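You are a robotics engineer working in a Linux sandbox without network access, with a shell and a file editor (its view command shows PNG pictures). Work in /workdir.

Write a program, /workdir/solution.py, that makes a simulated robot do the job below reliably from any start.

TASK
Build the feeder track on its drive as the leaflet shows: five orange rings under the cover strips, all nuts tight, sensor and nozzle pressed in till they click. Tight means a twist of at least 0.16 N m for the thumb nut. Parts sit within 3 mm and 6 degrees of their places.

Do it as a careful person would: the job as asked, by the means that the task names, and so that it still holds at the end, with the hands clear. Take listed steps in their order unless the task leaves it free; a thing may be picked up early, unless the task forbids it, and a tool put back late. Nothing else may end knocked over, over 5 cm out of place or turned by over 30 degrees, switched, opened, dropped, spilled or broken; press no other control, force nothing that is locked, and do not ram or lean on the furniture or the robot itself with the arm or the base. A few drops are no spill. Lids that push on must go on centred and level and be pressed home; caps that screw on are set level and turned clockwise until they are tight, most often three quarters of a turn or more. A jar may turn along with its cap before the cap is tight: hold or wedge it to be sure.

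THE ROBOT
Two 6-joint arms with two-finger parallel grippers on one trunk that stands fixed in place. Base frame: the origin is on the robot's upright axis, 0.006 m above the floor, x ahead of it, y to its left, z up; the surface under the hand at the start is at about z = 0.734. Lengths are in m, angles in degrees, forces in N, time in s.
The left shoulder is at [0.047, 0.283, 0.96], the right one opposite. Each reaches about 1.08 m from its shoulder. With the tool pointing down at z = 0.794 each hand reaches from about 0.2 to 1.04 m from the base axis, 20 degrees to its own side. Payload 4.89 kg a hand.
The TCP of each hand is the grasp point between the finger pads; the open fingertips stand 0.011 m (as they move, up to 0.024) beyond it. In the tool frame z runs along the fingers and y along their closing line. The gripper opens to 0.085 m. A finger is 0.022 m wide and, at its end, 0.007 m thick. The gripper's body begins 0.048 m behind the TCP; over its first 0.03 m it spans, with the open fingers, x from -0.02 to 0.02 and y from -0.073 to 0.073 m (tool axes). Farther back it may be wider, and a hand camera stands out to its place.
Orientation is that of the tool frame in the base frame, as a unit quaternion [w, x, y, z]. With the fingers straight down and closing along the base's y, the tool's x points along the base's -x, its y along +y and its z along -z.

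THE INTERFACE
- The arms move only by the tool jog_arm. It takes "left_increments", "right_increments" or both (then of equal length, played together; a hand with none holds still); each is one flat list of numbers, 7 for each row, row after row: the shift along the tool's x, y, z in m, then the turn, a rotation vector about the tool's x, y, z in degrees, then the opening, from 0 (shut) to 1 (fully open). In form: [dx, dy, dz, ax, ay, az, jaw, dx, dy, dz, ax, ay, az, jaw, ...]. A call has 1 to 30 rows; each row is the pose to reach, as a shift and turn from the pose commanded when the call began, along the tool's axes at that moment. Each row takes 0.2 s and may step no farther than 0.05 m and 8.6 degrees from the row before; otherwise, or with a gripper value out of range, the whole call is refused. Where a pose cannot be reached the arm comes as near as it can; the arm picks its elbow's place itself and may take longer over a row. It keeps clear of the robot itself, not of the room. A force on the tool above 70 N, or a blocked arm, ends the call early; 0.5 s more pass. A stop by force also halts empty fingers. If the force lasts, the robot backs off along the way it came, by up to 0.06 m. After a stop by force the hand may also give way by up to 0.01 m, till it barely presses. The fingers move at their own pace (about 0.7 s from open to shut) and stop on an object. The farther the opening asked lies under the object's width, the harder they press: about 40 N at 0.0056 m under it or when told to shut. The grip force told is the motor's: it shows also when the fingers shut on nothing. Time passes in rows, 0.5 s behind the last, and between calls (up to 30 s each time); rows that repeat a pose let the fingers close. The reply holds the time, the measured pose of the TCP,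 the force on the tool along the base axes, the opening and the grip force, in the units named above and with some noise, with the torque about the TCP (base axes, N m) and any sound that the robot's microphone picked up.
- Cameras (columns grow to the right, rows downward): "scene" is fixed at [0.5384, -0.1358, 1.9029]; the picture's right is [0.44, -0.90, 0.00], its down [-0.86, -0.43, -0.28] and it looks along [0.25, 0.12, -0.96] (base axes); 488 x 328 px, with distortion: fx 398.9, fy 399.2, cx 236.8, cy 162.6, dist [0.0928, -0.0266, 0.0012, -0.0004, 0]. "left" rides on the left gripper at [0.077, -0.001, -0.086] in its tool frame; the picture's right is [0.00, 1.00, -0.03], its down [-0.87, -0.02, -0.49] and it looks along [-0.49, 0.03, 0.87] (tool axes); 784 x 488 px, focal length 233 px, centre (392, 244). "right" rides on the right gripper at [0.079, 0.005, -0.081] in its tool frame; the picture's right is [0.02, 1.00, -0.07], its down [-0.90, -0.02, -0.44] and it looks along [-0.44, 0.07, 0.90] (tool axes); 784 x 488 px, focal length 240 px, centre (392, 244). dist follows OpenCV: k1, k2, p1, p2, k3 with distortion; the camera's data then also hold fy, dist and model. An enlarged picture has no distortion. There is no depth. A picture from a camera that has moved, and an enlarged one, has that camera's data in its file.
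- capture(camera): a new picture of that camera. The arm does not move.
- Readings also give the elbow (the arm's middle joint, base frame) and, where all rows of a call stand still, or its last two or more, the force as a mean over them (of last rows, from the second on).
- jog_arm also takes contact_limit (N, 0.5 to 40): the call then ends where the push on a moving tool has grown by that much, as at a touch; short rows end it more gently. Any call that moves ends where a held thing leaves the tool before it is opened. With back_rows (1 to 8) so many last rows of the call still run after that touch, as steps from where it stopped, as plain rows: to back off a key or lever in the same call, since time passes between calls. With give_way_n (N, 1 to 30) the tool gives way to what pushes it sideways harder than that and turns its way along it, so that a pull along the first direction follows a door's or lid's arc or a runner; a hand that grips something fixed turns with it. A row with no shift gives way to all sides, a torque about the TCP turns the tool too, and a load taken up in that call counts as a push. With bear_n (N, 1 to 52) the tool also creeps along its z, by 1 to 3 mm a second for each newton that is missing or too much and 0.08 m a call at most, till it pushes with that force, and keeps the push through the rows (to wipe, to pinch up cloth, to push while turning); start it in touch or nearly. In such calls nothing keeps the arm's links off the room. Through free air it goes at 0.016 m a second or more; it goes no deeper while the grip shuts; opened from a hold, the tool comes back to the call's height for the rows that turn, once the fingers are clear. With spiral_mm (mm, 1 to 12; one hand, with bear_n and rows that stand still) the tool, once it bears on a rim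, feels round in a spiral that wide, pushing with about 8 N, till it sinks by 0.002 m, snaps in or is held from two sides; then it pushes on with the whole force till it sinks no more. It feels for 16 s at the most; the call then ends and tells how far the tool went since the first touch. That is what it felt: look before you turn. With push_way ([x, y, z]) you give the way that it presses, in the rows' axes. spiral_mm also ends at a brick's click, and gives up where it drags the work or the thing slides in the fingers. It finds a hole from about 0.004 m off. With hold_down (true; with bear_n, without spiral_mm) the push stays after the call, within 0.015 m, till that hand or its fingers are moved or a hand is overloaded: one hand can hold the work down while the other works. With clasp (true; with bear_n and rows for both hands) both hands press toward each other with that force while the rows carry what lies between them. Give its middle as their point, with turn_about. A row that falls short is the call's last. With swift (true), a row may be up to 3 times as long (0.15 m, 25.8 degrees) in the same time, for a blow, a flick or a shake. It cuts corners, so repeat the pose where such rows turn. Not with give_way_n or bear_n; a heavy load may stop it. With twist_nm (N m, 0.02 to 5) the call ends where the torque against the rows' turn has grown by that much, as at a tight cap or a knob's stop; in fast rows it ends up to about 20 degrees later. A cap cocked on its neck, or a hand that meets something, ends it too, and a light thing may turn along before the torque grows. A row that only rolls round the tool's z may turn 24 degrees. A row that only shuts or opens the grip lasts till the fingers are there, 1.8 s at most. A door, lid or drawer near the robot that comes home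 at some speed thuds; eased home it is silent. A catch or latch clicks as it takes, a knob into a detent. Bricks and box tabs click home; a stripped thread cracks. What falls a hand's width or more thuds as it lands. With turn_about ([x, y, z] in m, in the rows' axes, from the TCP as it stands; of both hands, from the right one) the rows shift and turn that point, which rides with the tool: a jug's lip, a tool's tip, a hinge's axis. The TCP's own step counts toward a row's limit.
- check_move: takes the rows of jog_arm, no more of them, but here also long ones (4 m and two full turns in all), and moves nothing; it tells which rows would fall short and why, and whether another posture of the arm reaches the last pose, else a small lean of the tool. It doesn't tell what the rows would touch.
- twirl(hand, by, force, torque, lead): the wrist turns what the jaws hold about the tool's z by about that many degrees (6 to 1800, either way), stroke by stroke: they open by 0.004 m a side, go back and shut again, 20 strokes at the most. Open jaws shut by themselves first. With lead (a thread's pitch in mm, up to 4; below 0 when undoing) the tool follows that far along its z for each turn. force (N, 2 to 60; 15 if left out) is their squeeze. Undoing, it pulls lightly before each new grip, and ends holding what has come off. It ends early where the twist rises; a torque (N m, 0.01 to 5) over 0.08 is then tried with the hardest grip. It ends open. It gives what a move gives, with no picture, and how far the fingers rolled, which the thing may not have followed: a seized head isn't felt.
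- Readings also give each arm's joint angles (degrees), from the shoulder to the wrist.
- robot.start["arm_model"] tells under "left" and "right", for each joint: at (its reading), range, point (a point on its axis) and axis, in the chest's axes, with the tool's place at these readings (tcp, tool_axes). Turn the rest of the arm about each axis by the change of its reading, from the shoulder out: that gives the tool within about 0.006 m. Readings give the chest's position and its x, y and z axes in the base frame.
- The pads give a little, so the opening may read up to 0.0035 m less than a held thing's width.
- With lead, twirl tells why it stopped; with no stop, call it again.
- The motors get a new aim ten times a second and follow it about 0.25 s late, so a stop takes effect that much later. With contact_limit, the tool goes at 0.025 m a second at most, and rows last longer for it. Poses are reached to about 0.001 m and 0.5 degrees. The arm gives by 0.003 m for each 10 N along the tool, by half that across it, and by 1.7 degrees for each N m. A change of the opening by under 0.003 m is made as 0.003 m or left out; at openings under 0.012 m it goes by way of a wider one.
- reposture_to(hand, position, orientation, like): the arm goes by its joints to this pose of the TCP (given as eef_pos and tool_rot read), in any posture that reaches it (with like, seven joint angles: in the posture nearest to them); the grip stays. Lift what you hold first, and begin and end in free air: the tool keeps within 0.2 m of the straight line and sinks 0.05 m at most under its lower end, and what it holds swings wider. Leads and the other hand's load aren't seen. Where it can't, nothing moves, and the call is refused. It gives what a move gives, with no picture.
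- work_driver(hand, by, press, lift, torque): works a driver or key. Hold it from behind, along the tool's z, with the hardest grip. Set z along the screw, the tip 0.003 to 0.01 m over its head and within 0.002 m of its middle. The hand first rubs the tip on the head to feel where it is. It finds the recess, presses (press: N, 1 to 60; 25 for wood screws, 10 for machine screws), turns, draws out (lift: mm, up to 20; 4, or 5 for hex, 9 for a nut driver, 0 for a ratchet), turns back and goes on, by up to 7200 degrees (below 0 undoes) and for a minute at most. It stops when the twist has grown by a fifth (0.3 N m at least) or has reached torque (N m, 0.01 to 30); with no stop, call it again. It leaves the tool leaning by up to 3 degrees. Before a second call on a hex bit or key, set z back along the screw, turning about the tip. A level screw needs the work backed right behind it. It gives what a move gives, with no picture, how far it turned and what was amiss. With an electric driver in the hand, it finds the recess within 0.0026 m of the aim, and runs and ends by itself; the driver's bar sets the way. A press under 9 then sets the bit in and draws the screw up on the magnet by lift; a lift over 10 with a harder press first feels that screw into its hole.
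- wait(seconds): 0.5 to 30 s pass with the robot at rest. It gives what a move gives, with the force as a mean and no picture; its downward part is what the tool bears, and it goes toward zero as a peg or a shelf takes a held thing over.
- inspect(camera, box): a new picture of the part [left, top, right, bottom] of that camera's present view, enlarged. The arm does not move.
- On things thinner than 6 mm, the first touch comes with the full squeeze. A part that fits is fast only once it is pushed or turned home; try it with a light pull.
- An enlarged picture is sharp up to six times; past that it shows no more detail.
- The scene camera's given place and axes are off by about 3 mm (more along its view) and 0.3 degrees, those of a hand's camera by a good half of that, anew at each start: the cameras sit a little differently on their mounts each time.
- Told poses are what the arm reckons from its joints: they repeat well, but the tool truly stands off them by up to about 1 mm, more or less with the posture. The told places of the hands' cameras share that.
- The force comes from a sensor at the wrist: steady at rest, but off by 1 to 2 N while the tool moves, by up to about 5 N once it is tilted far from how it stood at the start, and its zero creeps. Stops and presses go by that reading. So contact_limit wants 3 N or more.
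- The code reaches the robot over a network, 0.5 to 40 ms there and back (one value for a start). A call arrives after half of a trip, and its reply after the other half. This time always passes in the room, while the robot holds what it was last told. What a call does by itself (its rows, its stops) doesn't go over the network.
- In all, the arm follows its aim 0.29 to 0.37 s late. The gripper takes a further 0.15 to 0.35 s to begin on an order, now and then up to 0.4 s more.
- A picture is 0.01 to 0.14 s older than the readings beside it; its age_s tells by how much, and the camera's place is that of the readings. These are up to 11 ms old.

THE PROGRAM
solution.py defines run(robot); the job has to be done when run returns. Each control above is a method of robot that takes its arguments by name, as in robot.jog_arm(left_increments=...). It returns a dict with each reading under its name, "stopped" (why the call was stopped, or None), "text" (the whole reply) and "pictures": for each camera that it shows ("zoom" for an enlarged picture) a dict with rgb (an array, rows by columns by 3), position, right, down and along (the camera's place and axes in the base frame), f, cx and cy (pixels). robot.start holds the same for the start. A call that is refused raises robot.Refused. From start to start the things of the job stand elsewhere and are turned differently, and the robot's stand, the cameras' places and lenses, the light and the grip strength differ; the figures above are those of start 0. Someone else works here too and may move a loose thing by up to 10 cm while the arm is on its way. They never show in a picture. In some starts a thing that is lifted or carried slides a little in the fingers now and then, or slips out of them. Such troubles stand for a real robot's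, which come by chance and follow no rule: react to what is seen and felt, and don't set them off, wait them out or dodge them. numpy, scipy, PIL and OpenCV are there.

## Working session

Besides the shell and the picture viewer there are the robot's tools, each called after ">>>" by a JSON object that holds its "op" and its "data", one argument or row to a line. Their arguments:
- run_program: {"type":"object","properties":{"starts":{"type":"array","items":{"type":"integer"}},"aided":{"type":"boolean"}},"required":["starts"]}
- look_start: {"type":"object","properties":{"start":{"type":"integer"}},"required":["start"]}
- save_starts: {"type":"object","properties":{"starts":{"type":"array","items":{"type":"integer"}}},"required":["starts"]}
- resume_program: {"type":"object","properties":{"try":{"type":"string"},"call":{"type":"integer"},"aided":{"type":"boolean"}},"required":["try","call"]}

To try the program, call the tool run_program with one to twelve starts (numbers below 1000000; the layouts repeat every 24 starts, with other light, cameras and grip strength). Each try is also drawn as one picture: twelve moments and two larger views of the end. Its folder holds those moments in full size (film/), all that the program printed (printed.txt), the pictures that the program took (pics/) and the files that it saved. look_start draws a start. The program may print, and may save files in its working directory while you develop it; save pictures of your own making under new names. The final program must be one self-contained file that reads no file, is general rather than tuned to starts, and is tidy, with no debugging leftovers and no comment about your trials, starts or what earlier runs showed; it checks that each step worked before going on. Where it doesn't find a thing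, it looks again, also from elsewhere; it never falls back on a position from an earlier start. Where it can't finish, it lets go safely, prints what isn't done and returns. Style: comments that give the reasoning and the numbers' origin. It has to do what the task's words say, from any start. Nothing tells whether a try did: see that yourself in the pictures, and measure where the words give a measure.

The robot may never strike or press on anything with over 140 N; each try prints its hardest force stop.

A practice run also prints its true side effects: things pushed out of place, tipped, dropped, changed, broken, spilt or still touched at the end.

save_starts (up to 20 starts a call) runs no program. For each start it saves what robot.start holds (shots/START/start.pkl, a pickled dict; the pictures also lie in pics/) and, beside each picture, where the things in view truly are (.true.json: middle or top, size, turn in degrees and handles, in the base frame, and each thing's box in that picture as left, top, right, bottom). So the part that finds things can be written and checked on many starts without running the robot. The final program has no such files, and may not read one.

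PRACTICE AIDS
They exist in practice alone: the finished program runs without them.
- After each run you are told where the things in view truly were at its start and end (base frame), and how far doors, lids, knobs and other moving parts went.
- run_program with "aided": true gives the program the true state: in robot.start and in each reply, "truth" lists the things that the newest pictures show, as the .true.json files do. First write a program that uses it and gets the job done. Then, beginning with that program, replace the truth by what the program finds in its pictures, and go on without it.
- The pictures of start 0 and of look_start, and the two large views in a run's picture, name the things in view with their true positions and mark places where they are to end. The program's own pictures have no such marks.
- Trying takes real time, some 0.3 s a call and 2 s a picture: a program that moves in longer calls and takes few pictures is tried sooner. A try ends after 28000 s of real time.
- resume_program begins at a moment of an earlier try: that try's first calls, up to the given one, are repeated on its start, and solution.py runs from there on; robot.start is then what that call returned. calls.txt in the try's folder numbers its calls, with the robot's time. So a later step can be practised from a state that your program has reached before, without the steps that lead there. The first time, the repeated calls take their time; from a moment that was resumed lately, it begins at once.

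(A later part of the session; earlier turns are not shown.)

```bash
cd /workdir && cat src/10_geometry.py src/20_shapes.py src/25_parts.py
```

```text
import collections
import copy
import functools
import itertools

import cv2
import numpy as np
from scipy import ndimage
from scipy.spatial.transform import Rotation

MM = 0.001
X, Y, Z = np.eye(3)


# ----------------------------------------------------------------------------------------------
# Poses: 4 x 4 matrices; lengths in m, angles in degrees
# ----------------------------------------------------------------------------------------------

def pose(rotation=np.eye(3), place=(0, 0, 0)):
    T = np.eye(4)
    T[:3, :3], T[:3, 3] = rotation, place
    return T


def shift(*place):
    return pose(place=np.ravel(place))


def turn(axis, degrees):
    x, y, z = axis
    K = np.array([[0, -z, y], [z, 0, -x], [-y, x, 0]])
    a = np.radians(degrees)
    return pose(np.eye(3) + np.sin(a) * K + (1 - np.cos(a)) * K @ K)


def inverse(T):
    return pose(T[:3, :3].T, -T[:3, :3].T @ T[:3, 3])


def apply(T, points):
    return np.asarray(points) @ T[:3, :3].T + T[:3, 3]


def unit(v):
    return v / np.maximum(np.linalg.norm(v, axis=-1, keepdims=True), 1e-12)


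def dot(a, b):
    return (a * b).sum(-1)


def angle(a, b):
    return float(np.degrees(np.arccos(np.clip(unit(a) @ unit(b), -1, 1))))


def heading(v):
    return float(np.degrees(np.arctan2(v[1], v[0])))


def wrap(degrees):
    return (degrees + 180) % 360 - 180


def rotation_vector(T):
    return Rotation.from_matrix(T[:3, :3]).as_rotvec(degrees=True)


def rotation_by(vector):
    size = np.linalg.norm(vector)
    return turn(unit(np.asarray(vector, float)), size)


def apart(A, B):
    """Distance and angle between two poses."""
    cosine = (np.trace(A[:3, :3].T @ B[:3, :3]) - 1) / 2
    return np.linalg.norm(A[:3, 3] - B[:3, 3]), np.degrees(np.arccos(np.clip(cosine, -1, 1)))


def between(A, B, share):
    T = A @ rotation_by(share * rotation_vector(inverse(A) @ B))
    T[:3, 3] = A[:3, 3] + share * (B[:3, 3] - A[:3, 3])
    return T


def swing(a, b):
    """The shortest turn that takes direction a to direction b."""
    axis = np.cross(a, b)
    if np.linalg.norm(axis) < 1e-9:
        axis = np.cross(a, X if abs(a[0]) < 0.9 else Y)
    return turn(unit(axis), angle(a, b))


def about(point, rotation):
    return shift(point) @ rotation @ shift(-np.asarray(point))


def raised(T, height):
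    return shift(0, 0, height) @ T


# ----------------------------------------------------------------------------------------------
# Shapes: stacks of prisms and cylinders along z, and the edges that a camera sees of them
# ----------------------------------------------------------------------------------------------

class Prism:
    """A convex outline (anticlockwise) drawn out from z0 to z1."""

    def __init__(self, outline, z0, z1, is_round=False):
        self.outline, self.z0, self.z1, self.is_round = np.array(outline, float), z0, z1, is_round
        self.sides = np.roll(self.outline, -1, 0) - self.outline
        self.normals = unit(np.c_[self.sides[:, 1], -self.sides[:, 0]])
        self.middle = self.outline.mean(0)
        self.corners = np.array([[x, y, z] for z in (z0, z1) for x, y in self.outline])
        self.planes = np.vstack([np.c_[self.normals, np.zeros(len(self.normals))], Z, -Z])
        self.offsets = np.r_[(self.normals * self.outline).sum(1), z1, -z0]
        counts = [1 if is_round else self.samples(np.linalg.norm(s)) for s in self.sides]
        self.side_of = np.repeat(np.arange(len(counts)), counts)
        share = np.concatenate([self.spread(n) for n in counts])
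        self.rim = self.outline[self.side_of] + share[:, None] * self.sides[self.side_of]

    @staticmethod
    def samples(length):
        return int(np.clip(length / (2.1 * MM), 3, 32))

    @staticmethod
    def spread(count):
        return 0.04 + 0.92 * (np.arange(count) + 0.5) / count

    def moved(self, T):
        return Prism(self.outline @ T[:2, :2].T + T[:2, 3], self.z0 + T[2, 3], self.z1 + T[2, 3], self.is_round)

    def edges(self, eye):
        """Points on all edges, their directions, and how many of their two faces the eye sees."""
        facing = self.planes @ eye > self.offsets
        along = np.c_[unit(self.sides)[self.side_of], np.zeros(len(self.rim))]
        points = [np.c_[self.rim, np.full(len(self.rim), z)] for z in (self.z1, self.z0)]
        directions = [along, along]
        faces = [facing[self.side_of].astype(int) + cap for cap in facing[-2:]]
        if self.is_round:
            radius = np.linalg.norm(self.rim[0] - self.middle)
            to_eye = eye[:2] - self.middle
            cosine = radius / max(np.linalg.norm(to_eye), 1e-9)
            a = np.arctan2(to_eye[1], to_eye[0]) + np.arccos(min(cosine, 1)) * np.array([-1, 1])
            posts, seen = self.middle + radius * np.c_[np.cos(a), np.sin(a)], [cosine < 1] * 2
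        else:
            posts, seen = self.outline, facing[:-2].astype(int) + np.roll(facing[:-2], 1)
        zs = self.z0 + (self.z1 - self.z0) * self.spread(self.samples(self.z1 - self.z0))
        points.append(np.c_[np.repeat(posts, len(zs), 0), np.tile(zs, len(posts))])
        directions.append(np.tile(Z, (len(points[-1]), 1)))
        faces.append(np.repeat(seen, len(zs)))
        return np.vstack(points), np.vstack(directions), np.concatenate(faces)

    def depth(self, points):
        """How far points lie outside (below 0: inside)."""
        return (points @ self.planes.T - self.offsets).max(-1)

    def hides(self, points, eye, skin=0.15 * MM):
        room = self.offsets - skin - points @ self.planes.T
        rate = (eye - points) @ self.planes.T
        cut = room / np.where(np.abs(rate) < 1e-12, 1e-12, rate)
        enters = np.where(rate < 0, cut, 0).max(1)
        leaves = np.where(rate >= 0, cut, 1).min(1)
        return np.maximum(enters, 0) < np.minimum(leaves, 1)


def box(length, width, z0, z1, x=0.0, y=0.0):
    corners = np.array([[-1, -1], [1, -1], [1, 1], [-1, 1]]) * [length / 2, width / 2]
    return Prism(corners + [x, y], z0, z1)


def disc(diameter, z0, z1, x=0.0, y=0.0):
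    count = 20 if diameter < 9 * MM else 40
    a = np.arange(count) * 2 * np.pi / count
    radius = diameter / 2 / np.cos(np.pi / count)
    return Prism(radius * np.c_[np.cos(a), np.sin(a)] + [x, y], z0, z1, is_round=True)


class Shape:
    def __init__(self, solids, holes=()):
        self.solids, self.holes = list(solids), list(holes)
        self.corners = np.vstack([s.corners for s in self.solids])
        self.low, self.high = self.corners.min(0), self.corners.max(0)
        self.middle, self.size = (self.low + self.high) / 2, self.high - self.low
        self.is_long = self.size[0] > 0.1
        volumes = [cv2.contourArea(np.float32(s.outline)) * (s.z1 - s.z0) for s in self.solids]
        self.centroid = np.average([s.corners.mean(0) for s in self.solids], 0, volumes)
        self.skin = np.vstack([self.corners] + [np.c_[s.rim, np.full(len(s.rim), z)]
                                                for s in self.solids for z in (s.z0, s.z1)])

    def edges(self, eye):
        """The edge points in plain sight of the eye, and their directions (shape's frame)."""
        points, directions = [], []
        for solid in self.solids:
            p, d, faces = solid.edges(eye)
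            seen = faces > 0
            for other in self.solids:
                if other is not solid and seen.any():
                    seen[seen] = ~other.hides(p[seen], eye)
            points.append(p[seen])
            directions.append(d[seen])
        for hole in self.holes:
            p, d, _ = hole.edges(eye)
            n = len(hole.rim)
            mouth = slice(0, n) if eye[2] > hole.z1 else slice(n, 2 * n)
            p, d = p[mouth], d[mouth]
            seen = np.full(n, abs(unit(eye - p[0])[2]) > 0.25)
            for solid in self.solids:
                seen &= ~solid.hides(p, eye)
            points.append(p[seen])
            directions.append(d[seen])
        return np.vstack(points), np.vstack(directions)


# ----------------------------------------------------------------------------------------------
# The kit. Sizes are in mm, measured in close pictures from several sides; the whole kit comes
# some percent larger or smaller, which the drive and the bed tell.
# ----------------------------------------------------------------------------------------------

STUDS = [(x, y) for y in (23.1, -23.1) for x in (50, -50)]
SOCKET_X = 94           # the bed's square sockets; STOP is at +x, AIR at -x
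STUD_HEIGHT, DRIVE_HEIGHT = 30.5, 78

# For each kind: how many there are; its colour and the share of its outline that has it at least;
# how well a true match scores; after how many degrees round z it looks the same (0: round); and
# the ways it can lie, as turns away from upright.
Kind = collections.namedtuple("Kind", "count colour share likeness period lies")
UPRIGHT, ON_SIDE, UPSIDE_DOWN = (X, 0), (X, 90), (X, 180)
KINDS = {
    "bed": Kind(1, "grey", 0.8, 0.9, 180, [UPRIGHT]),
    "rail": Kind(2, "green", 0.7, 0.9, 180, [UPRIGHT, ON_SIDE]),
    "holder": Kind(1, "grey", 0.7, 0.85, 180, [UPRIGHT, ON_SIDE]),
    "strip": Kind(2, "grey", 0.8, 0.85, 360, [UPRIGHT, (X, 133), (X, -90)]),
    "big rack": Kind(1, "wood", 0.45, 0.6, 180, [UPRIGHT]),
    "ring rack": Kind(1, "wood", 0.45, 0.7, 180, [UPRIGHT]),
    "stop": Kind(1, "red", 0.6, 0.85, 180, [UPRIGHT, ON_SIDE, (Y, 90), (X, 39), UPSIDE_DOWN]),
    "air": Kind(1, "blue", 0.6, 0.85, 180, [UPRIGHT, ON_SIDE, (Y, 90), (X, 39), UPSIDE_DOWN]),
    "ring": Kind(5, "orange", 0.25, 0.93, 0, [UPRIGHT, UPSIDE_DOWN]),
    "nut": Kind(4, "brass", 0.45, 0.93, 0, [UPRIGHT, ON_SIDE, (X, 51), UPSIDE_DOWN]),
    "nozzle": Kind(1, "brass", 0.3, 0.74, 0, [UPRIGHT, (X, 93), UPSIDE_DOWN]),
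    "sensor": Kind(1, "dark", 0.35, 0.76, 0, [UPRIGHT, (X, 94), UPSIDE_DOWN]),
}


@functools.lru_cache(None)
def kit_shape(kind, scale):
    """A thing's shape. Parts stand on z = 0 as built in; the drive has its top there."""
    k = scale * MM

    def slab(*sizes):
        return box(*np.multiply(sizes, k))

    def rod(*sizes):
        return disc(*np.multiply(sizes, k))

    def block(bore):
        return [slab(19.8, 31.7, 8, 30), slab(11.8, 11.8, 0.3, 8)], [rod(bore, 15, 30)]

    def rack(length, width, batten, aside, short):      # its height is the same at any size
        board, top = 6 / scale, 13.7 / scale
        return [slab(length, width, 0, board)] + [slab(length - short, batten, board, top, 0, y)
                                                  for y in (-aside, aside)], []

    return Shape(*{
        "drive": lambda: ([slab(167.5, 53.9, -11, 0), slab(223.2, 91.2, -DRIVE_HEIGHT, -70.5)]
                          + [rod(5, 0, STUD_HEIGHT, x, y) for x, y in STUDS], []),
        "drive body": lambda: ([slab(180, 52, -70, -11)], []),
        "whole track": lambda: ([slab(238, 76, 0, 42)], []),      # with some 4 mm to spare
        "bed": lambda: ([slab(229.5, 59, 0, 8)],
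                        [rod(5.8, 0, 8, x, y) for x, y in STUDS]
                        + [slab(12.6, 12.6, 0, 8, x) for x in (-SOCKET_X, SOCKET_X)]),
        "rail": lambda: ([slab(215.5, 12.8, 0, 9)], [rod(5.8, 0, 9, x) for x in (-50, 50)]),
        "strip": lambda: ([slab(159.4, 16.8, 0, 3), slab(27.8, 2.8, 3, 17.8, 0, 7)],
                          [rod(5.8, 0, 3, x, 2) for x in (-50, 50)]),
        "stop": lambda: block(12.3),
        "air": lambda: block(8.3),
        "ring": lambda: ([rod(31.9, 0, 4.5), rod(29.5, 4.5, 6.9)], [rod(22.8, 0, 6.9)]),
        "nut": lambda: ([rod(21.6, 6, 16.6), rod(11.8, 0, 6)], [rod(5.5, 0, 16.6)]),
        "sensor": lambda: ([rod(11.8, 0.3, 14), rod(17.8, 14, 19), rod(13.8, 19, 37.9),
                            rod(9, 37.9, 42.7)], []),
        "nozzle": lambda: ([rod(7.9, 0.4, 14), rod(17, 14, 22), rod(13.8, 22, 35.8),
                            rod(12, 35.8, 38.7)], []),
        "holder": lambda: ([slab(220, 48, 0, 18)], []),
        "big rack": lambda: rack(278, 191, 9.5, 28.8, 0),
        "ring rack": lambda: rack(254, 48, 5, 8, 12),
        # The leaflet leans back at 62 degrees from its foot at y = 0: steps that enclose it.
        "leaflet": lambda: ([slab(426, 300 - 20 * n, 0, 20 * n + 25, 0, 146) for n in range(14)], []),
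    }[kind]())


# A step of the leaflet: the part, its place and turn on the drive, the height at which its foot
# meets what guides it, and the block that it goes into, if any.
Step = collections.namedtuple("Step", "name kind place yaw entry guide", defaults=[None])
STEPS = [
    Step("bed", "bed", (0, 0, 0), 0, STUD_HEIGHT),
    Step("rail 1", "rail", (0, 23.1, 8), 0, STUD_HEIGHT),
    Step("rail 2", "rail", (0, -23.1, 8), 0, STUD_HEIGHT),
    Step("stop block", "stop", (SOCKET_X, 0, 0), 0, 9),
    # The rings' places are 33 apart; half a millimetre more gives each some room to drop in.
    *(Step(f"ring {n + 1}", "ring", (33.5 * (2 - n), 0, 8), 0, 17) for n in range(5)),
    Step("air block", "air", (-SOCKET_X, 0, 0), 0, 9),
    Step("cover strip 1", "strip", (0, 21.1, 17), 0, STUD_HEIGHT),
    Step("cover strip 2", "strip", (0, -21.1, 17), 180, STUD_HEIGHT),
    *(Step(f"thumb nut {n + 1}", "nut", (x, y, 20), 0, STUD_HEIGHT) for n, (x, y) in enumerate(STUDS)),
    Step("nozzle", "nozzle", (-SOCKET_X, 0, 16), 0, 30, "air"),
    Step("sensor", "sensor", (SOCKET_X, 0, 16), 0, 30, "stop"),
]
```

```bash
cd /workdir && cat src/30_vision.py src/35_relief.py
```

```text
# ----------------------------------------------------------------------------------------------
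# The gripper's shape, and pictures
# ----------------------------------------------------------------------------------------------

FULL_OPENING = 0.085


def fingertip(opening):
    """How far the tips stand beyond the TCP: they swing on a 57 mm link, 11 mm out when open."""
    return 0.011 + np.sqrt(0.0571 ** 2 - (opening / 2 - 0.0054) ** 2) - 0.0434


def knuckle(opening):
    """y and z of the outer knuckle's end, which swings with the link: the shut hand's widest place."""
    swung = np.radians(33.7) - np.arcsin((opening / 2 - 0.0054) / 0.0571)
    return 0.037 + 0.0317 * np.cos(swung), -0.0835 + 0.0317 * np.sin(swung)


def gripper_pieces(opening):
    """Convex pieces of the hand as (half width along x, outline in y and z of the tool)."""
    y, z, (wide, back) = opening / 2, fingertip(opening), knuckle(opening)
    finger = [
        (0.011, [(y, z), (y, z - 0.038), (y + 0.0075, z - 0.038), (y + 0.0075, z)]),
        (0.008, [(y + 0.007, z - 0.004), (y + 0.007, z - 0.040), (y + 0.015, z - 0.040),
                 (y + 0.015, z - 0.013), (y + 0.012, z - 0.004)]),
        (0.0195, [(y + 0.002, z - 0.043), (0.006, -0.076), (0.020, -0.083), (y + 0.015, z - 0.053),
                  (y + 0.013, z - 0.045), (y + 0.007, z - 0.042)]),
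        (0.014, [(y + 0.008, z - 0.044), (0.030, -0.090), (wide - 0.003, back - 0.006), (wide, back),
                 (wide - 0.001, back + 0.004), (y + 0.031, z - 0.049), (y + 0.026, z - 0.045)])]
    mirrored = [(half, [(-a, b) for a, b in outline[::-1]]) for half, outline in finger]
    palm = [(0.018, [(-0.020, -0.048), (-0.040, -0.075), (0.040, -0.075), (0.020, -0.048)]),
            (0.035, [(-0.020, -0.061), (-0.043, -0.150), (0.043, -0.150), (0.020, -0.061)])]
    return finger + mirrored + palm


class View:
    """A picture with its camera's pose and, for a hand camera, the tool's pose and the hand."""

    def __init__(self, picture, camera, tool=None, hand=None):
        self.rgb = np.ascontiguousarray(picture["rgb"][..., :3], np.uint8)
        self.f, self.centre = picture["f"], np.array([picture["cx"], picture["cy"]]) - 0.5
        self.size = np.array(self.rgb.shape[1::-1])
        self.camera, self.tool, self.hand = camera, tool, hand
        # The root evens out contrast between the dark and the bright parts of a picture.
        self.tone = cv2.GaussianBlur(np.sqrt(self.rgb.astype(np.float32) + 10) * 22, (0, 0), 0.8)
        self.hidden = np.zeros(self.rgb.shape[:2], np.uint8)
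        if tool is not None:
            for half, outline in gripper_pieces(hand.opening):
                corners = [(x, y, max(z, -0.085)) for x in (-half, half) for y, z in outline]
                self.paint(self.hidden, apply(tool, corners))
            self.hidden = self.grown(self.hidden, 1.2 * MM * self.f / 0.11 + 1)

    @property
    def eye(self):
        return self.camera[:3, 3]

    def shade(self, colour, where=...):
        """How well the pixels suit a colour (0..1), with the grey table as the white point."""
        balanced = np.float32(cv2.GaussianBlur(self.rgb, (0, 0), 1)[where]) / np.float32(self.hand.grey)
        if not balanced.size:
            return np.zeros(0)
        hsv = cv2.cvtColor(balanced.reshape(1, -1, 3), cv2.COLOR_RGB2HSV).reshape(balanced.shape)
        hue, saturation, value = hsv[..., 0] - 360 * (hsv[..., 0] > 300), hsv[..., 1], hsv[..., 2]

        def band(values, *corners):
            return np.interp(values, corners, [0, 1, 1, 0][:len(corners)]).astype(np.float32)

        return {"red": lambda: band(hue, -30, -18, 9, 16) * band(saturation, 0.25, 0.45),
                "orange": lambda: band(hue, 8, 16, 32, 40) * band(saturation, 0.35, 0.75),
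                "wood": lambda: band(hue, 10, 18, 40, 50) * band(saturation, 0.12, 0.28),
                "brass": lambda: (band(hue, 29, 38, 60, 72) * band(saturation + (hue - 38) / 50, 0.3, 0.6)
                                  * band(saturation, 0.1, 0.22)),
                "green": lambda: band(hue, 120, 140, 175, 190) * band(saturation, 0.12, 0.28),
                "blue": lambda: band(hue, 190, 205, 235, 250) * band(saturation, 0.25, 0.45),
                "grey": lambda: 1 - band(saturation, 0.15, 0.3),
                "pale": lambda: (1 - band(saturation, 0.2, 0.35)) * band(value, 1.1, 1.35),
                "dark": lambda: (1 - band(saturation, 0.25, 0.45)) * (1 - band(value, 0.45, 0.85))}[colour]()

    def from_tool(self):
        """The same view with the tool's frame for a base frame."""
        view = copy.copy(self)
        view.camera = inverse(self.tool) @ self.camera
        return view

    @staticmethod
    def grown(mask, pixels):
        size = 2 * int(round(pixels)) + 1
        return cv2.dilate(mask, cv2.getStructuringElement(cv2.MORPH_ELLIPSE, (size, size)))

    def project(self, points):
        local = (points - self.eye) @ self.camera[:3, :3]
        return self.f * local[..., :2] / np.maximum(local[..., 2:], 0.005) + self.centre

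    def rays(self, pixels):
        flat = (np.asarray(pixels, float) - self.centre) / self.f
        return unit(flat @ self.camera[:3, :2].T + self.camera[:3, 2])

    def at_height(self, pixels, z):
        rays = self.rays(pixels)
        return self.eye + rays * (z - self.eye[2]) / np.minimum(rays[..., 2:], -1e-3)

    def pixel_size(self, point):
        return max((point - self.eye) @ self.camera[:3, 2], 0.01) / self.f

    def paint(self, mask, corners):
        hull = cv2.convexHull(np.round(8 * self.project(corners)).astype(np.int32))
        cv2.fillConvexPoly(mask, hull, 1, shift=3)

    def silhouette(self, outlines):
        mask = np.zeros_like(self.hidden)
        for corners in outlines:
            self.paint(mask, corners)
        return mask

    def shows(self, pixels, border=3):
        inside = ((pixels >= border) & (pixels <= self.size - 1 - border)).all(-1)
        at = np.clip(np.round(pixels).astype(int), 0, self.size - 1)
        return inside & (self.hidden[at[..., 1], at[..., 0]] == 0)

    @staticmethod
    def read(image, pixels):
        pixels = pixels.astype(np.float32)
        return cv2.remap(image, pixels[..., 0], pixels[..., 1], cv2.INTER_LINEAR,
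                         borderMode=cv2.BORDER_REPLICATE)

    def step_finder(self, corners):
        """For quick searches in a box: a function that tells the clarity of the colour steps
        within about a millimetre of edge points."""
        shrink, pixels = int(np.ceil(0.6 * MM / self.pixel_size(corners.mean(0)))), self.project(corners)
        low = np.clip(pixels.min(0) - 15, 0, self.size - 30).astype(int)
        high = np.clip(pixels.max(0) + 15, low + 30, self.size).astype(int)
        tone = cv2.blur(self.tone[low[1]:high[1], low[0]:high[0]], (shrink, shrink))
        steps = colour_steps(tone[::shrink, ::shrink])
        maps = np.array([cv2.blur(cv2.dilate(steps_toward(steps, degrees), None), (3, 3))
                         for degrees in range(0, 180, 15)])

        def clarity(points, normals):
            ways = np.round(np.degrees(np.arctan2(normals[:, 1], normals[:, 0])) / 15).astype(int) % 12
            at = ((np.clip(self.project(points) + shrink / 2, low, high - 1) - low) / shrink).astype(int)
            return maps[ways, at[..., 1], at[..., 0]]

        return clarity

    def contrast(self, pixels, normals, reach):
        """Strength of the colour step across each edge point, for offsets -reach .. reach."""
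        steps = np.arange(-reach - 1, reach + 2)
        line = pixels[:, None] + steps[None, :, None] * normals[:, None]
        aside = 1.5 * normals[:, None, ::-1] * [1, -1]
        left, middle, right = (self.read(self.tone, line + k * aside) for k in (-1, 0, 1))
        mean = (left + middle + right) / 3
        across = np.linalg.norm(mean[:, 2:] - mean[:, :-2], axis=-1) / 2
        along = np.linalg.norm(right - left, axis=-1)[:, 1:-1] / 3
        return np.maximum(across - along, 0) * self.shows(line[:, 1:-1], 1)


# ----------------------------------------------------------------------------------------------
# Fitting a shape's edges to pictures
# ----------------------------------------------------------------------------------------------

FAINT_EDGE = 2.5    # grey levels a pixel: just above the grain
CLEAR_EDGE = 8.0


def edges_in(view, shape, T, blockers=()):
    """Edge points of a posed shape that a view shows: base frame, pixels and pixel normals."""
    points, directions = shape.edges(apply(np.linalg.inv(T), view.eye))
    points, directions = apply(T, points), directions @ T[:3, :3].T
    pixels = view.project(points)
    along = view.project(points + 1e-5 * directions) - pixels
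    seen = view.shows(pixels)
    seen &= np.abs((unit(points - view.eye) * directions).sum(1)) < 0.97
    for other in blockers:
        back = inverse(other.T)
        for solid in other.shape.solids:
            seen &= ~solid.hides(apply(back, points), apply(back, view.eye), -0.3 * MM)
    return points[seen], pixels[seen], unit(along[seen, ::-1] * [1, -1])


def nearest_steps(view, pixels, normals, reach):
    """For each edge point the offset to the likeliest colour step, and how clear that is (0..1)."""
    n = int(np.ceil(reach)) + 1
    strength = view.contrast(pixels, normals, n)
    before, here, after = strength[:, :-2], strength[:, 1:-1], strength[:, 2:]
    offsets = np.arange(-n + 1, n)
    peaks = (here >= before) & (here > after) & (here > FAINT_EDGE) & (before > 0) & (after > 0)
    merit = peaks * np.sqrt(here) * np.exp(-(offsets / reach) ** 2)
    rows, best = np.arange(len(pixels)), merit.argmax(1)
    a, b, c = before[rows, best], here[rows, best], after[rows, best]
    offset = offsets[best] + 0.5 * (a - c) / np.minimum(a - 2 * b + c, -1e-6) * peaks[rows, best]
    return offset, peaks[rows, best] * np.minimum(b / CLEAR_EDGE, 1)


def settle_edges(edges_of, views, x, sigmas, reaches):
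    """Gauss-Newton on the distances between model edges and colour steps, searching ever nearer.

    edges_of(view, x) gives pixels, normals and the pixels' change along the normals with x.
    x starts from and is held to its given value by sigmas."""
    start, prior = x.copy(), 1 / np.square(sigmas)
    for reach in reaches:
        matrix, right = np.diag(prior), prior * (start - x)
        for view in views:
            pixels, normals, slopes, pixel = edges_of(view, x)
            if len(pixels) < 3:
                continue
            span = max(reach * MM / pixel, 1.5)
            offsets, weights = nearest_steps(view, pixels, normals, span)
            # Neighbouring points share their errors, so each counts as good to 0.4 mm only.
            weights = weights / (1 + (2 * offsets / span) ** 2) ** 2 / (1 + (0.4 * MM / pixel) ** 2)
            matrix += slopes.T @ (slopes * weights[:, None])
            right += slopes.T @ (offsets * weights)
        x = x + np.linalg.solve(matrix, right)
    return x


def pad_edges():
    """Edges of the open pads (22 x 37.5 mm: 1.5 mm of rubber on 5 mm of metal), tool frame."""
    points, directions = [], []
    y, z = 42.65, 11.0
    lines = [((11, y + 1.5, z - 35), (11, y + 1.5, z - 6)),
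             ((11, y + 6.5, z - 35), (11, y + 6.5, z - 12)),
             ((11, y + 2, z - 37.5), (11, y + 6, z - 37.5)),
             ((-6, y, z), (6, y, z)),
             ((-11, y, z - 35), (-11, y, z - 6))]
    for (a, b), side in itertools.product(lines, (-1, 1)):
        line = np.linspace(a, b, 20) * [MM, side * MM, MM]
        points.append(line)
        directions.append(np.tile(unit(line[-1] - line[0]), (20, 1)))
    return np.vstack(points), np.vstack(directions)


def true_mount(pictures, told):
    """A hand camera is told up to 4 mm off; its own fingers in the pictures show where it sits."""
    points, directions = pad_edges()

    def mount(x):
        return told @ shift(x[:3] * MM) @ rotation_by(x[3:])

    def edges_of(view, x):
        def seen(x, points):
            view.camera = mount(x)
            return view.project(points)
        pixels = seen(x, points)
        normals = unit((seen(x, points + 1e-5 * directions) - pixels)[:, ::-1] * [1, -1])
        slopes = [((seen(x + d, points) - pixels) * normals).sum(1) / 1e-3 for d in 1e-3 * np.eye(6)]
        return pixels, normals, np.transpose(slopes), 0.11 / view.f

    # The pads' edges lie close together, so a coarse search over the camera's place comes first.
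    views = [View(picture, told) for picture in pictures]
    trials = np.mgrid[-6:6.1:0.5, -6:7.1:0.5, -11:11.1:1].reshape(3, -1).T
    local = apply(inverse(told), points) - trials[:, None] * MM
    merit = 0
    for view in views:
        normals = edges_of(view, np.zeros(6))[1]
        pixels = view.f * local[..., :2] / local[..., 2:] + view.centre
        soft = cv2.GaussianBlur(view.tone.mean(-1), (0, 0), 2.5)
        slope = sum(view.read(slopes, pixels) * n for slopes, n in zip(np.gradient(soft)[::-1], normals.T))
        merit = merit + np.minimum(np.abs(slope), 4).sum(1)
    x = settle_edges(edges_of, views, np.r_[trials[np.argmax(merit)], 0, 0, 0],
                     [2, 2, 3, 0.15, 0.15, 0.15], (1, 0.8, 0.6, 0.4, 0.3, 0.3))
    return mount(x)


def fit(shape, T, views, reaches, sigmas=(10, 10, 10, 10, 10, 10), frame=np.eye(3), blockers=(),
        size_sigma=1e-4):
    """Refines a pose. sigmas: how far it may be off, in mm and degrees along the frame's axes.

    With size_sigma (percent) the size is fitted too; the pose's axes then have that length."""
    middle = apply(T, shape.middle)

    def posed(x):
        change = rotation_by(frame @ x[3:6]) @ pose(np.eye(3) * (1 + x[6] / 100))
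        return shift(frame @ x[:3] * MM) @ about(middle, change) @ T

    def edges_of(view, x):
        points, pixels, normals = edges_in(view, shape, posed(x), blockers)
        axes = view.camera[:3, :3]
        outward = (normals * (pixels - view.centre)).sum(1, keepdims=True) / view.f
        pull = (normals @ axes[:, :2].T - outward * axes[:, 2]) * view.f
        pull /= (points - view.eye) @ axes[:, 2:]
        lever = points - middle - frame @ x[:3] * MM
        slopes = np.c_[pull @ frame * MM, np.radians(np.cross(lever, pull) @ frame),
                       (lever * pull).sum(1) / 100]
        return pixels, normals, slopes, view.pixel_size(middle)

    return posed(settle_edges(edges_of, views, np.zeros(7), [*sigmas, size_sigma], reaches))


def edge_score(shape, T, views, tolerance, blockers=()):
    """The share of a posed shape's edges that have a colour step within the tolerance (mm)."""
    found, count = 0.0, 0
    for view in views:
        _, pixels, normals = edges_in(view, shape, T, blockers)
        if len(pixels):
            span = max(tolerance * MM / view.pixel_size(T[:3, 3]), 1.3)
            n = int(np.ceil(span))
            clear = np.clip((view.contrast(pixels, normals, n) - 0.6 * FAINT_EDGE) / CLEAR_EDGE, 0, 1)
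            found += (clear * np.exp(-0.5 * (np.arange(-n, n + 1) / span) ** 2)).max(1).sum()
            count += len(pixels)
    return found / (count + 15)


# ----------------------------------------------------------------------------------------------
# What stands in the way
# ----------------------------------------------------------------------------------------------

class Thing:
    def __init__(self, kind, scale, T):
        self.kind, self.scale, self.T = kind, scale, T
        self.shape = kit_shape(kind, scale)
        self.troubles = 0           # how often it has balked
        self.is_fresh = False       # just found again, and not yet looked at closely
        self.is_fast = False        # tightened, or clicked in

    @property
    def middle(self):
        return apply(self.T, self.shape.middle)

    @property
    def corners(self):
        return apply(self.T, self.shape.corners)

    @property
    def outlines(self):
        return [apply(self.T, solid.corners) for solid in self.shape.solids]

    def at(self, T):
        return Thing(self.kind, self.scale, T)


class Relief:
    """The height of the table and the things on it, each grown sideways by a margin."""

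    CORNER, CELLS = np.array([0.2, -1.1]), np.array([1200, 2200])      # one cell a millimetre

    def __init__(self, table, things, margin):
        self.heights = np.full(self.CELLS[::-1], table, np.float32)
        solids = [corners for thing in things for corners in thing.outlines]
        for corners in sorted(solids, key=lambda c: c[:, 2].max()):
            hull = cv2.convexHull(np.round(8 * (corners[:, :2] - self.CORNER) / MM).astype(np.int32))
            top = float(corners[:, 2].max())
            cv2.fillConvexPoly(self.heights, hull, top, shift=3)
            cv2.polylines(self.heights, [hull], True, top, max(round(2 * margin / MM), 1), shift=3)

    def under(self, points):
        cells = np.clip(np.round((points[..., :2] - self.CORNER) / MM).astype(int), 0, self.CELLS - 1)
        return self.heights[cells[..., 1], cells[..., 0]]

    def headroom(self, points):
        return float((points[:, 2] - self.under(points)).min())
```

```bash
cd /workdir && cat src/50_survey.py
```

```text
# ----------------------------------------------------------------------------------------------
# Finding things. Pictures laid onto a level chart give likely places; there each way a thing can
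# lie is tried against the pictures' edges, and the best is fitted.
# ----------------------------------------------------------------------------------------------

SCALES = (0.93, 0.965, 1.0, 1.035, 1.07)
RACK_SCALES = (0.86, 0.895, *SCALES, 1.105, 1.14)      # the racks vary by themselves as well
# Small parts from above, in mm: their radius, that of their hole, and the height of what shows.
PATCHES = {"ring": (16, 11, 5), "nut": (11, 0, 13), "air": (14, 0, 22), "stop": (14, 0, 22)}


def colour_steps(tones):
    """Colour steps as complex numbers: their clarity (0..1) and twice their direction."""
    doubled = np.square((cv2.Sobel(tones, -1, 1, 0) + 1j * cv2.Sobel(tones, -1, 0, 1)) / 8).sum(-1)
    size = np.sqrt(np.abs(doubled))
    crest = np.maximum(size - 0.7 * cv2.GaussianBlur(size, (0, 0), 1.5) - 1, 0)     # no soft shadows
    return crest / (crest + CLEAR_EDGE / 2) * doubled / (np.abs(doubled) + 1e-6)


def steps_toward(steps, degrees):
    turned = steps * np.exp(-2j * np.radians(degrees))
    return np.float32(np.maximum(turned.real - 0.7 * np.abs(turned.imag), 0))


def strongest(places, count):
    """The best of (score, x, y, heading, ...) without their near twins."""
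    kept = []
    for place in sorted(places, reverse=True):
        if len(kept) < count and all(np.hypot(place[1] - x, place[2] - y) > 0.012
                                     or abs(wrap(2 * (place[3] - a))) > 24 for _, x, y, a, *_ in kept):
            kept.append(place)
    return kept


class Chart:
    """A level grid over the work area, onto which pictures are laid."""

    def __init__(self, views, low=(0.31, -1.05), high=(1.30, 1.05), cell=2 * MM):
        self.views, self.low, self.cell, self.kept = views, np.array(low), cell, {}
        self.cells = np.stack(np.meshgrid(*map(np.arange, low, high, [cell] * 2)), -1)

    def points(self, z):
        return np.dstack([self.cells, np.full(self.cells.shape[:2], z)])

    def mean(self, z, image_of, treat=lambda laid: laid):
        """The views' mean at height z; what lies straight under a camera counts most."""
        points = self.points(z)
        total, weights = np.zeros(points.shape[:2], np.complex64), np.full(points.shape[:2], 0.02)
        for view in self.views:
            rows, columns = np.nonzero(view.shows(view.project(points[::8, ::8])))
            if len(rows):
                part = tuple(slice(max(8 * at.min() - 8, 0), 8 * at.max() + 8) for at in (rows, columns))
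                pixels, height = view.project(points[part]), view.eye[2] - z
                blurred = cv2.GaussianBlur(image_of(view), (0, 0), 0.4 * self.cell * view.f / height)
                weight = (height ** 2 / np.square(points[part] - view.eye).sum(-1)) ** 4
                weight *= cv2.erode(np.uint8(view.shows(pixels)), None)
                total[part] += weight * treat(view.read(blurred, pixels))
                weights[part] += weight
        return total / weights

    def edges(self, z):
        """Colour steps that truly lie at height z add up; others fade."""
        level = round(z / (2 * MM))
        if level not in self.kept:
            self.kept[level] = np.complex64(self.mean(z, lambda view: view.tone, colour_steps))
        return self.kept[level]

    def shade(self, z, colour):
        return np.float32(self.mean(z, lambda view: view.shade(colour)).real)

    def patches(self, shade, allowed, radius, hole):
        """Places (score, x, y, heading) of round patches that stand out from their ground."""
        n = int(1.6 * radius / self.cell)
        y, x = np.mgrid[-n:n + 1, -n:n + 1] * self.cell
        r = np.hypot(x, y)
        patch = (r <= radius) & (r >= hole)
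        # Against the likest half of its ground, so that the rim of a large area does not count.
        halves = [(r <= 1.6 * radius) & ~patch & (side > 0) for side in (x, -x, y, -y)]
        inside, *grounds = (cv2.filter2D(shade, -1, part / part.sum()) for part in [patch] + halves)
        score = inside - np.max(grounds, 0)
        peaks = allowed & (score > 0.07) & (score == cv2.dilate(score, np.ones((7, 7), np.uint8)))
        return [(s, x, y, 0) for s, (x, y) in zip(score[peaks], self.cells[peaks])]

    def scan(self, edges, shade, headings, rate):
        """Places (score, x, y, heading) where rate(edges along, edges across, shade) is highest."""
        places = []
        left, top, columns, rows = cv2.boundingRect(View.grown(np.uint8(shade > 0.4), 20))
        edges, shade = (image[top:top + rows, left:left + columns] for image in (edges, shade))
        low = self.low + self.cell * np.array([left, top])
        for degrees in headings if rows else ():
            R = turn(Z, -degrees)[:2, :2]
            corners = np.array([[0, 0], [columns, 0], [0, rows], [columns, rows]]) @ R.T
            images = steps_toward(edges, degrees + 90), steps_toward(edges, degrees), shade
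            score = rate(*(cv2.warpAffine(image, np.c_[R, -corners.min(0)], np.int32(np.ptp(corners, axis=0)))
                           for image in images))
            for _ in range(3):
                _, best, _, at = cv2.minMaxLoc(score)
                cv2.circle(score, at, 6, 0, -1)
                places.append((best, *(low + self.cell * (at + corners.min(0)) @ R), degrees))
        return places

    def rectangles(self, edges, shade, length, width, headings=range(0, 180, 2)):
        a, b = round(length / self.cell / 2), round(width / self.cell / 2)

        def rate(along, across, inside):
            sides = cv2.dilate(cv2.blur(along, (2 * a + 1, 1)), np.ones((2, 1), np.uint8)) + 0.02
            ends = cv2.dilate(cv2.blur(across, (1, 2 * b - 1)), np.ones((1, 3), np.uint8)) + 0.1
            return (np.roll(sides, b, 0) * np.roll(sides, -b, 0) * np.roll(ends, a, 1)
                    * np.roll(ends, -a, 1) * cv2.blur(inside, (2 * a - 1, 2 * b - 1)) ** 2)

        return self.scan(edges, shade, headings, rate)

    def border(self, edges, shade, length, headings):
        """The pose of the best straight edge that has the shade on its left (+y) and not on its right."""
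        n = round(length / self.cell)

        def rate(along, _, inside):
            band = cv2.blur(inside, (n, 15))
            return cv2.blur(along, (n, 1)) * np.roll(band, -8, 0) * (1.2 - np.roll(band, 8, 0))

        _, x, y, degrees = max(self.scan(edges, shade, headings, rate))
        return shift(x, y, 0) @ turn(Z, degrees)


def best_views(views, point, count):
    """The views that show a point most steeply."""
    showing = [view for view in views if view.shows(view.project(point), 15)]
    return sorted(showing, key=lambda view: angle(view.eye - point, Z))[:count]


def resized(thing, views, reaches, sigmas, size_sigma, others=()):
    """The thing with its pose and its size fitted."""
    T = fit(thing.shape, thing.T, views, reaches, sigmas, blockers=others, size_sigma=size_sigma)
    grown = np.linalg.norm(T[:3, 0])
    return Thing(thing.kind, round(thing.scale * grown, 4), pose(T[:3, :3] / grown, T[:3, 3]))


def find_drive(views):
    """The drive and its edge score: by its base plate's outline first, then by all its edges."""
    # The views agree best at the height of the low things' edges, some 10 mm over the table.
    coarse, chart = Chart(views, cell=4 * MM), Chart(views)
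    z = max(np.arange(0.69, 0.81, 0.005), key=lambda z: np.square(abs(coarse.edges(z))).sum())
    table = z - 0.010
    edges, grey = chart.edges(z - 0.003), chart.shade(z, "grey")
    tried = []
    for scale in SCALES:
        outlines = chart.rectangles(edges, grey, *kit_shape("drive", scale).size[:2], range(-146, -33, 2))
        for _, x, y, degrees in strongest(outlines, 3):
            drive = Thing("drive", scale, shift(x, y, table + DRIVE_HEIGHT * scale * MM) @ turn(Z, degrees))
            near = best_views(views, drive.middle, 6)
            drive = resized(drive, near, (5, 4, 3, 2, 1.5, 1), (5, 5, 8, 0.01, 0.01, 3), 3)
            tried.append((edge_score(drive.shape, drive.T, near, 1), drive))
    return max(tried, key=lambda pair: pair[0])


def find_leaflet(chart, table, allowed, headings):
    """The leaflet, by the white margin along its foot, which is about 420 mm long."""
    pale = chart.shade(table, "pale") * allowed
    foot = chart.border(chart.edges(table), pale, 0.42, headings)
    xs = np.arange(-0.28, 0.28, chart.cell)
    cells = (apply(foot, np.outer(xs, X) + 0.004 * Y)[:, :2] - chart.low) / chart.cell
    whiteness = np.cumsum(View.read(pale, cells[None])[0] - 0.4)
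    left, right = xs[whiteness[xs < -0.16].argmin()], xs[xs > 0.16][whiteness[xs > 0.16].argmax()]
    log("leaflet", left, right)  #DEV
    return Thing("leaflet", round((right - left) / 0.42, 3), foot @ shift((left + right) / 2, 0, table))


def likeness(thing, views, tolerance, others=()):
    """How well a thing matches the pictures (0..1), by its edges and its colour."""
    def share(colour, points):
        shades = [view.shade(colour, view.silhouette(points) > view.hidden) for view in views]
        return sum(map(np.sum, shades)) / (sum(map(len, shades)) + 1)

    kind, outlines = KINDS[thing.kind], thing.outlines
    coloured = min(share(kind.colour, outlines) / kind.share, 1)
    if thing.kind == "nozzle":      # its blue cap tells it from a nut, and its top from its foot
        coloured = min(share("brass", outlines[:3]) / kind.share, 0.5 + 5 * share("blue", outlines[3:]), 1)
    return edge_score(thing.shape, thing.T, views, tolerance, others) * coloured


def resting(kind, scale, rotation, place):
    """A thing turned so, with its centroid over the place and its lowest point at that height."""
    shape = kit_shape(kind, scale)
    foot = [*apply(rotation, shape.centroid)[:2], apply(rotation, shape.corners)[:, 2].min()]
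    return Thing(kind, scale, shift(np.subtract(place, foot)) @ rotation)


def ways_to_lie(kind, scale, place, headings):
    for axis, degrees in KINDS[kind].lies:
        alike = KINDS[kind].period if degrees % 180 == 0 else 360
        for yaw in sorted({h % alike if alike else 0 for h in headings}):
            yield resting(kind, scale, turn(Z, yaw) @ turn(axis, degrees), place)


def ways_to_lean(thing, floor):
    """The thing tilted every way about its middle, as where it has fallen against something."""
    if thing.shape.is_long:
        turns = [turn(Z, heading(thing.T[:3, 0]) + yaw) @ turn(Y, pitch) @ turn(X, roll)
                 for yaw in range(0, KINDS[thing.kind].period, 180)
                 for pitch in range(-30, 31, 5) for roll in range(-90, 270 if thing.kind == "strip" else 90, 20)]
    else:
        turns = [turn(Z, yaw) @ turn(X, tilt) @ turn(Z, spin) for tilt in range(0, 181, 15)
                 for yaw in np.linspace(0, 360, 1 + int(20 * np.sin(np.radians(tilt))), False)
                 for spin in range(0, KINDS[thing.kind].period or 1, 20)]
    tilted = [thing.at(shift(thing.middle) @ R @ shift(-thing.shape.middle)) for R in turns]
    return [way.at(raised(way.T, max(floor - way.corners[:, 2].min(), 0))) for way in tilted]


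def grid(x, y, z):
    """Offsets of up to so many mm along each axis, 1.5 mm apart (3 mm in height)."""
    steps = [step * np.arange(-(span // step), span // step + 1) for span, step in zip((x, y, z), (1.5, 1.5, 3))]
    return np.array(list(itertools.product(*steps))) * MM


def recognise(guesses, views, offsets, others=(), tolerance=1.0, tilt=2):
    """Shifts each guess to where it suits the pictures, fits the best few; gives (likeness, thing)."""
    guesses = list(guesses)
    corners = np.vstack([guess.corners for guess in guesses])
    corners = np.array(list(itertools.product(*zip(corners.min(0) + offsets.min(0), corners.max(0) + offsets.max(0)))))
    finders, ranked = [view.step_finder(corners) for view in views], []
    for guess in guesses:
        found, count = np.zeros(len(offsets)), 5
        for view, clarity in zip(views, finders):
            points, _, normals = (a[::3] for a in edges_in(view, guess.shape, guess.T, others))
            found += clarity(points + offsets[:, None], normals).sum(1)
            count += len(points)
        ranked.append((found.max() / count + 0.01 * guess.T[2, 2], guess.at(shift(offsets[found.argmax()]) @ guess.T)))
    fitted, reaches = [], (3, 2, 1.5, 1, tolerance, tolerance)
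    for _, guess in sorted(ranked, key=lambda pair: -pair[0])[:4]:
        if "rack" in guess.kind:
            guess = resized(guess, views, (5, 4) + reaches, (5, 5, 0.3, 0.01, 0.01, 3), 3, others)
        else:
            guess = guess.at(fit(guess.shape, guess.T, views, reaches, (5, 5, 3, tilt, tilt, 15), blockers=others))
        fitted.append((likeness(guess, views, tolerance, others), guess))
    # From above some things look the same either way up; in doubt they count as upright.
    return max(fitted, key=lambda pair: pair[0] + 0.015 * pair[1].T[2, 2])


def overlap(a, b):
    """Whether two things would fill the same room."""
    def inside(a, b):
        core = a.shape.centroid + 0.6 * (a.shape.skin - a.shape.centroid)
        points = apply(inverse(b.T) @ a.T, core)
        slack = 3 * MM if a.shape.is_long == b.shape.is_long and a.kind != "ring" else 0
        return np.mean(np.min([solid.depth(points) for solid in b.shape.solids], 0) < slack)
    return max(inside(a, b), inside(b, a)) > 0.25


def likely_places(kind, scale, chart, floors, allowed):
    """Places (score, x, y, heading, floor, scale) where a thing of this kind may lie."""
    colour, count = KINDS[kind].colour, KINDS[kind].count
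    if not kit_shape(kind, scale).is_long:
        radius, hole, z = np.multiply(PATCHES.get(kind, (9, 0, 8)), scale * MM)
        floor = np.mean(floors)
        patches = chart.patches(chart.shade(floor + z, colour), allowed, radius, hole)
        return strongest([(*place, floor, scale) for place in patches], 8 + 3 * count)
    places = []
    for lie in KINDS[kind].lies:
        found = []
        for floor in floors:
            slab = resting(kind, scale, turn(*lie), (0, 0, floor)).outlines[0]
            edges, shade = chart.edges(slab[:, 2].max()), chart.shade(slab[:, 2].max(), colour) * allowed
            for size in RACK_SCALES if "rack" in kind else [scale]:
                length, width, _ = np.ptp(slab, axis=0) * size / scale
                found += [(*place, floor, size) for place in chart.rectangles(edges, shade, length, width)]
        places += strongest(found, (6 if lie is UPRIGHT else 1) + 2 * count)
    return places


def find_things(kind, count, scale, chart, floors, allowed, known, phantoms):
    """The best (likeness, thing) of a kind, so many at most, that keep clear of the known things
    and are none of the phantoms, which a closer look has shown to be false."""
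    matches, chosen = [], []
    is_long = kit_shape(kind, scale).is_long
    offsets = grid(3, 3, 6) if is_long else grid(9, 9, 9) if kind in PATCHES else grid(18, 18, 9)
    for _, x, y, degrees, floor, size in likely_places(kind, scale, chart, floors, allowed):
        place = np.array([x, y, floor])
        near = best_views(chart.views, place, 3)
        if not near:
            continue
        guesses = ways_to_lie(kind, size, place, [degrees, degrees + 180] if is_long else range(0, 360, 15))
        hiding = [t for t in known if ("drive" in t.kind or "rack" in kind or t.kind == "bed")
                  and np.linalg.norm(t.middle - place) < 0.18]
        score, thing = recognise(guesses, near, offsets, hiding)
        if all(t.kind != kind or np.linalg.norm(t.middle - thing.middle) > 5 * MM for t in phantoms):
            matches.append((score / KINDS[kind].likeness, thing))
        chosen = []
        for score, thing in sorted(matches, key=lambda pair: -pair[0]):
            others = [t for t in known if "rack" not in t.kind + kind] + [t for _, t in chosen]
            if len(chosen) < count and not any(overlap(thing, t) for t in others):
                chosen.append((score, thing))
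        if len(chosen) == count and chosen[-1][0] > 0.92:
            break
    log("found", kind, [round(score, 2) for score, _ in chosen])  #DEV
    return chosen
```

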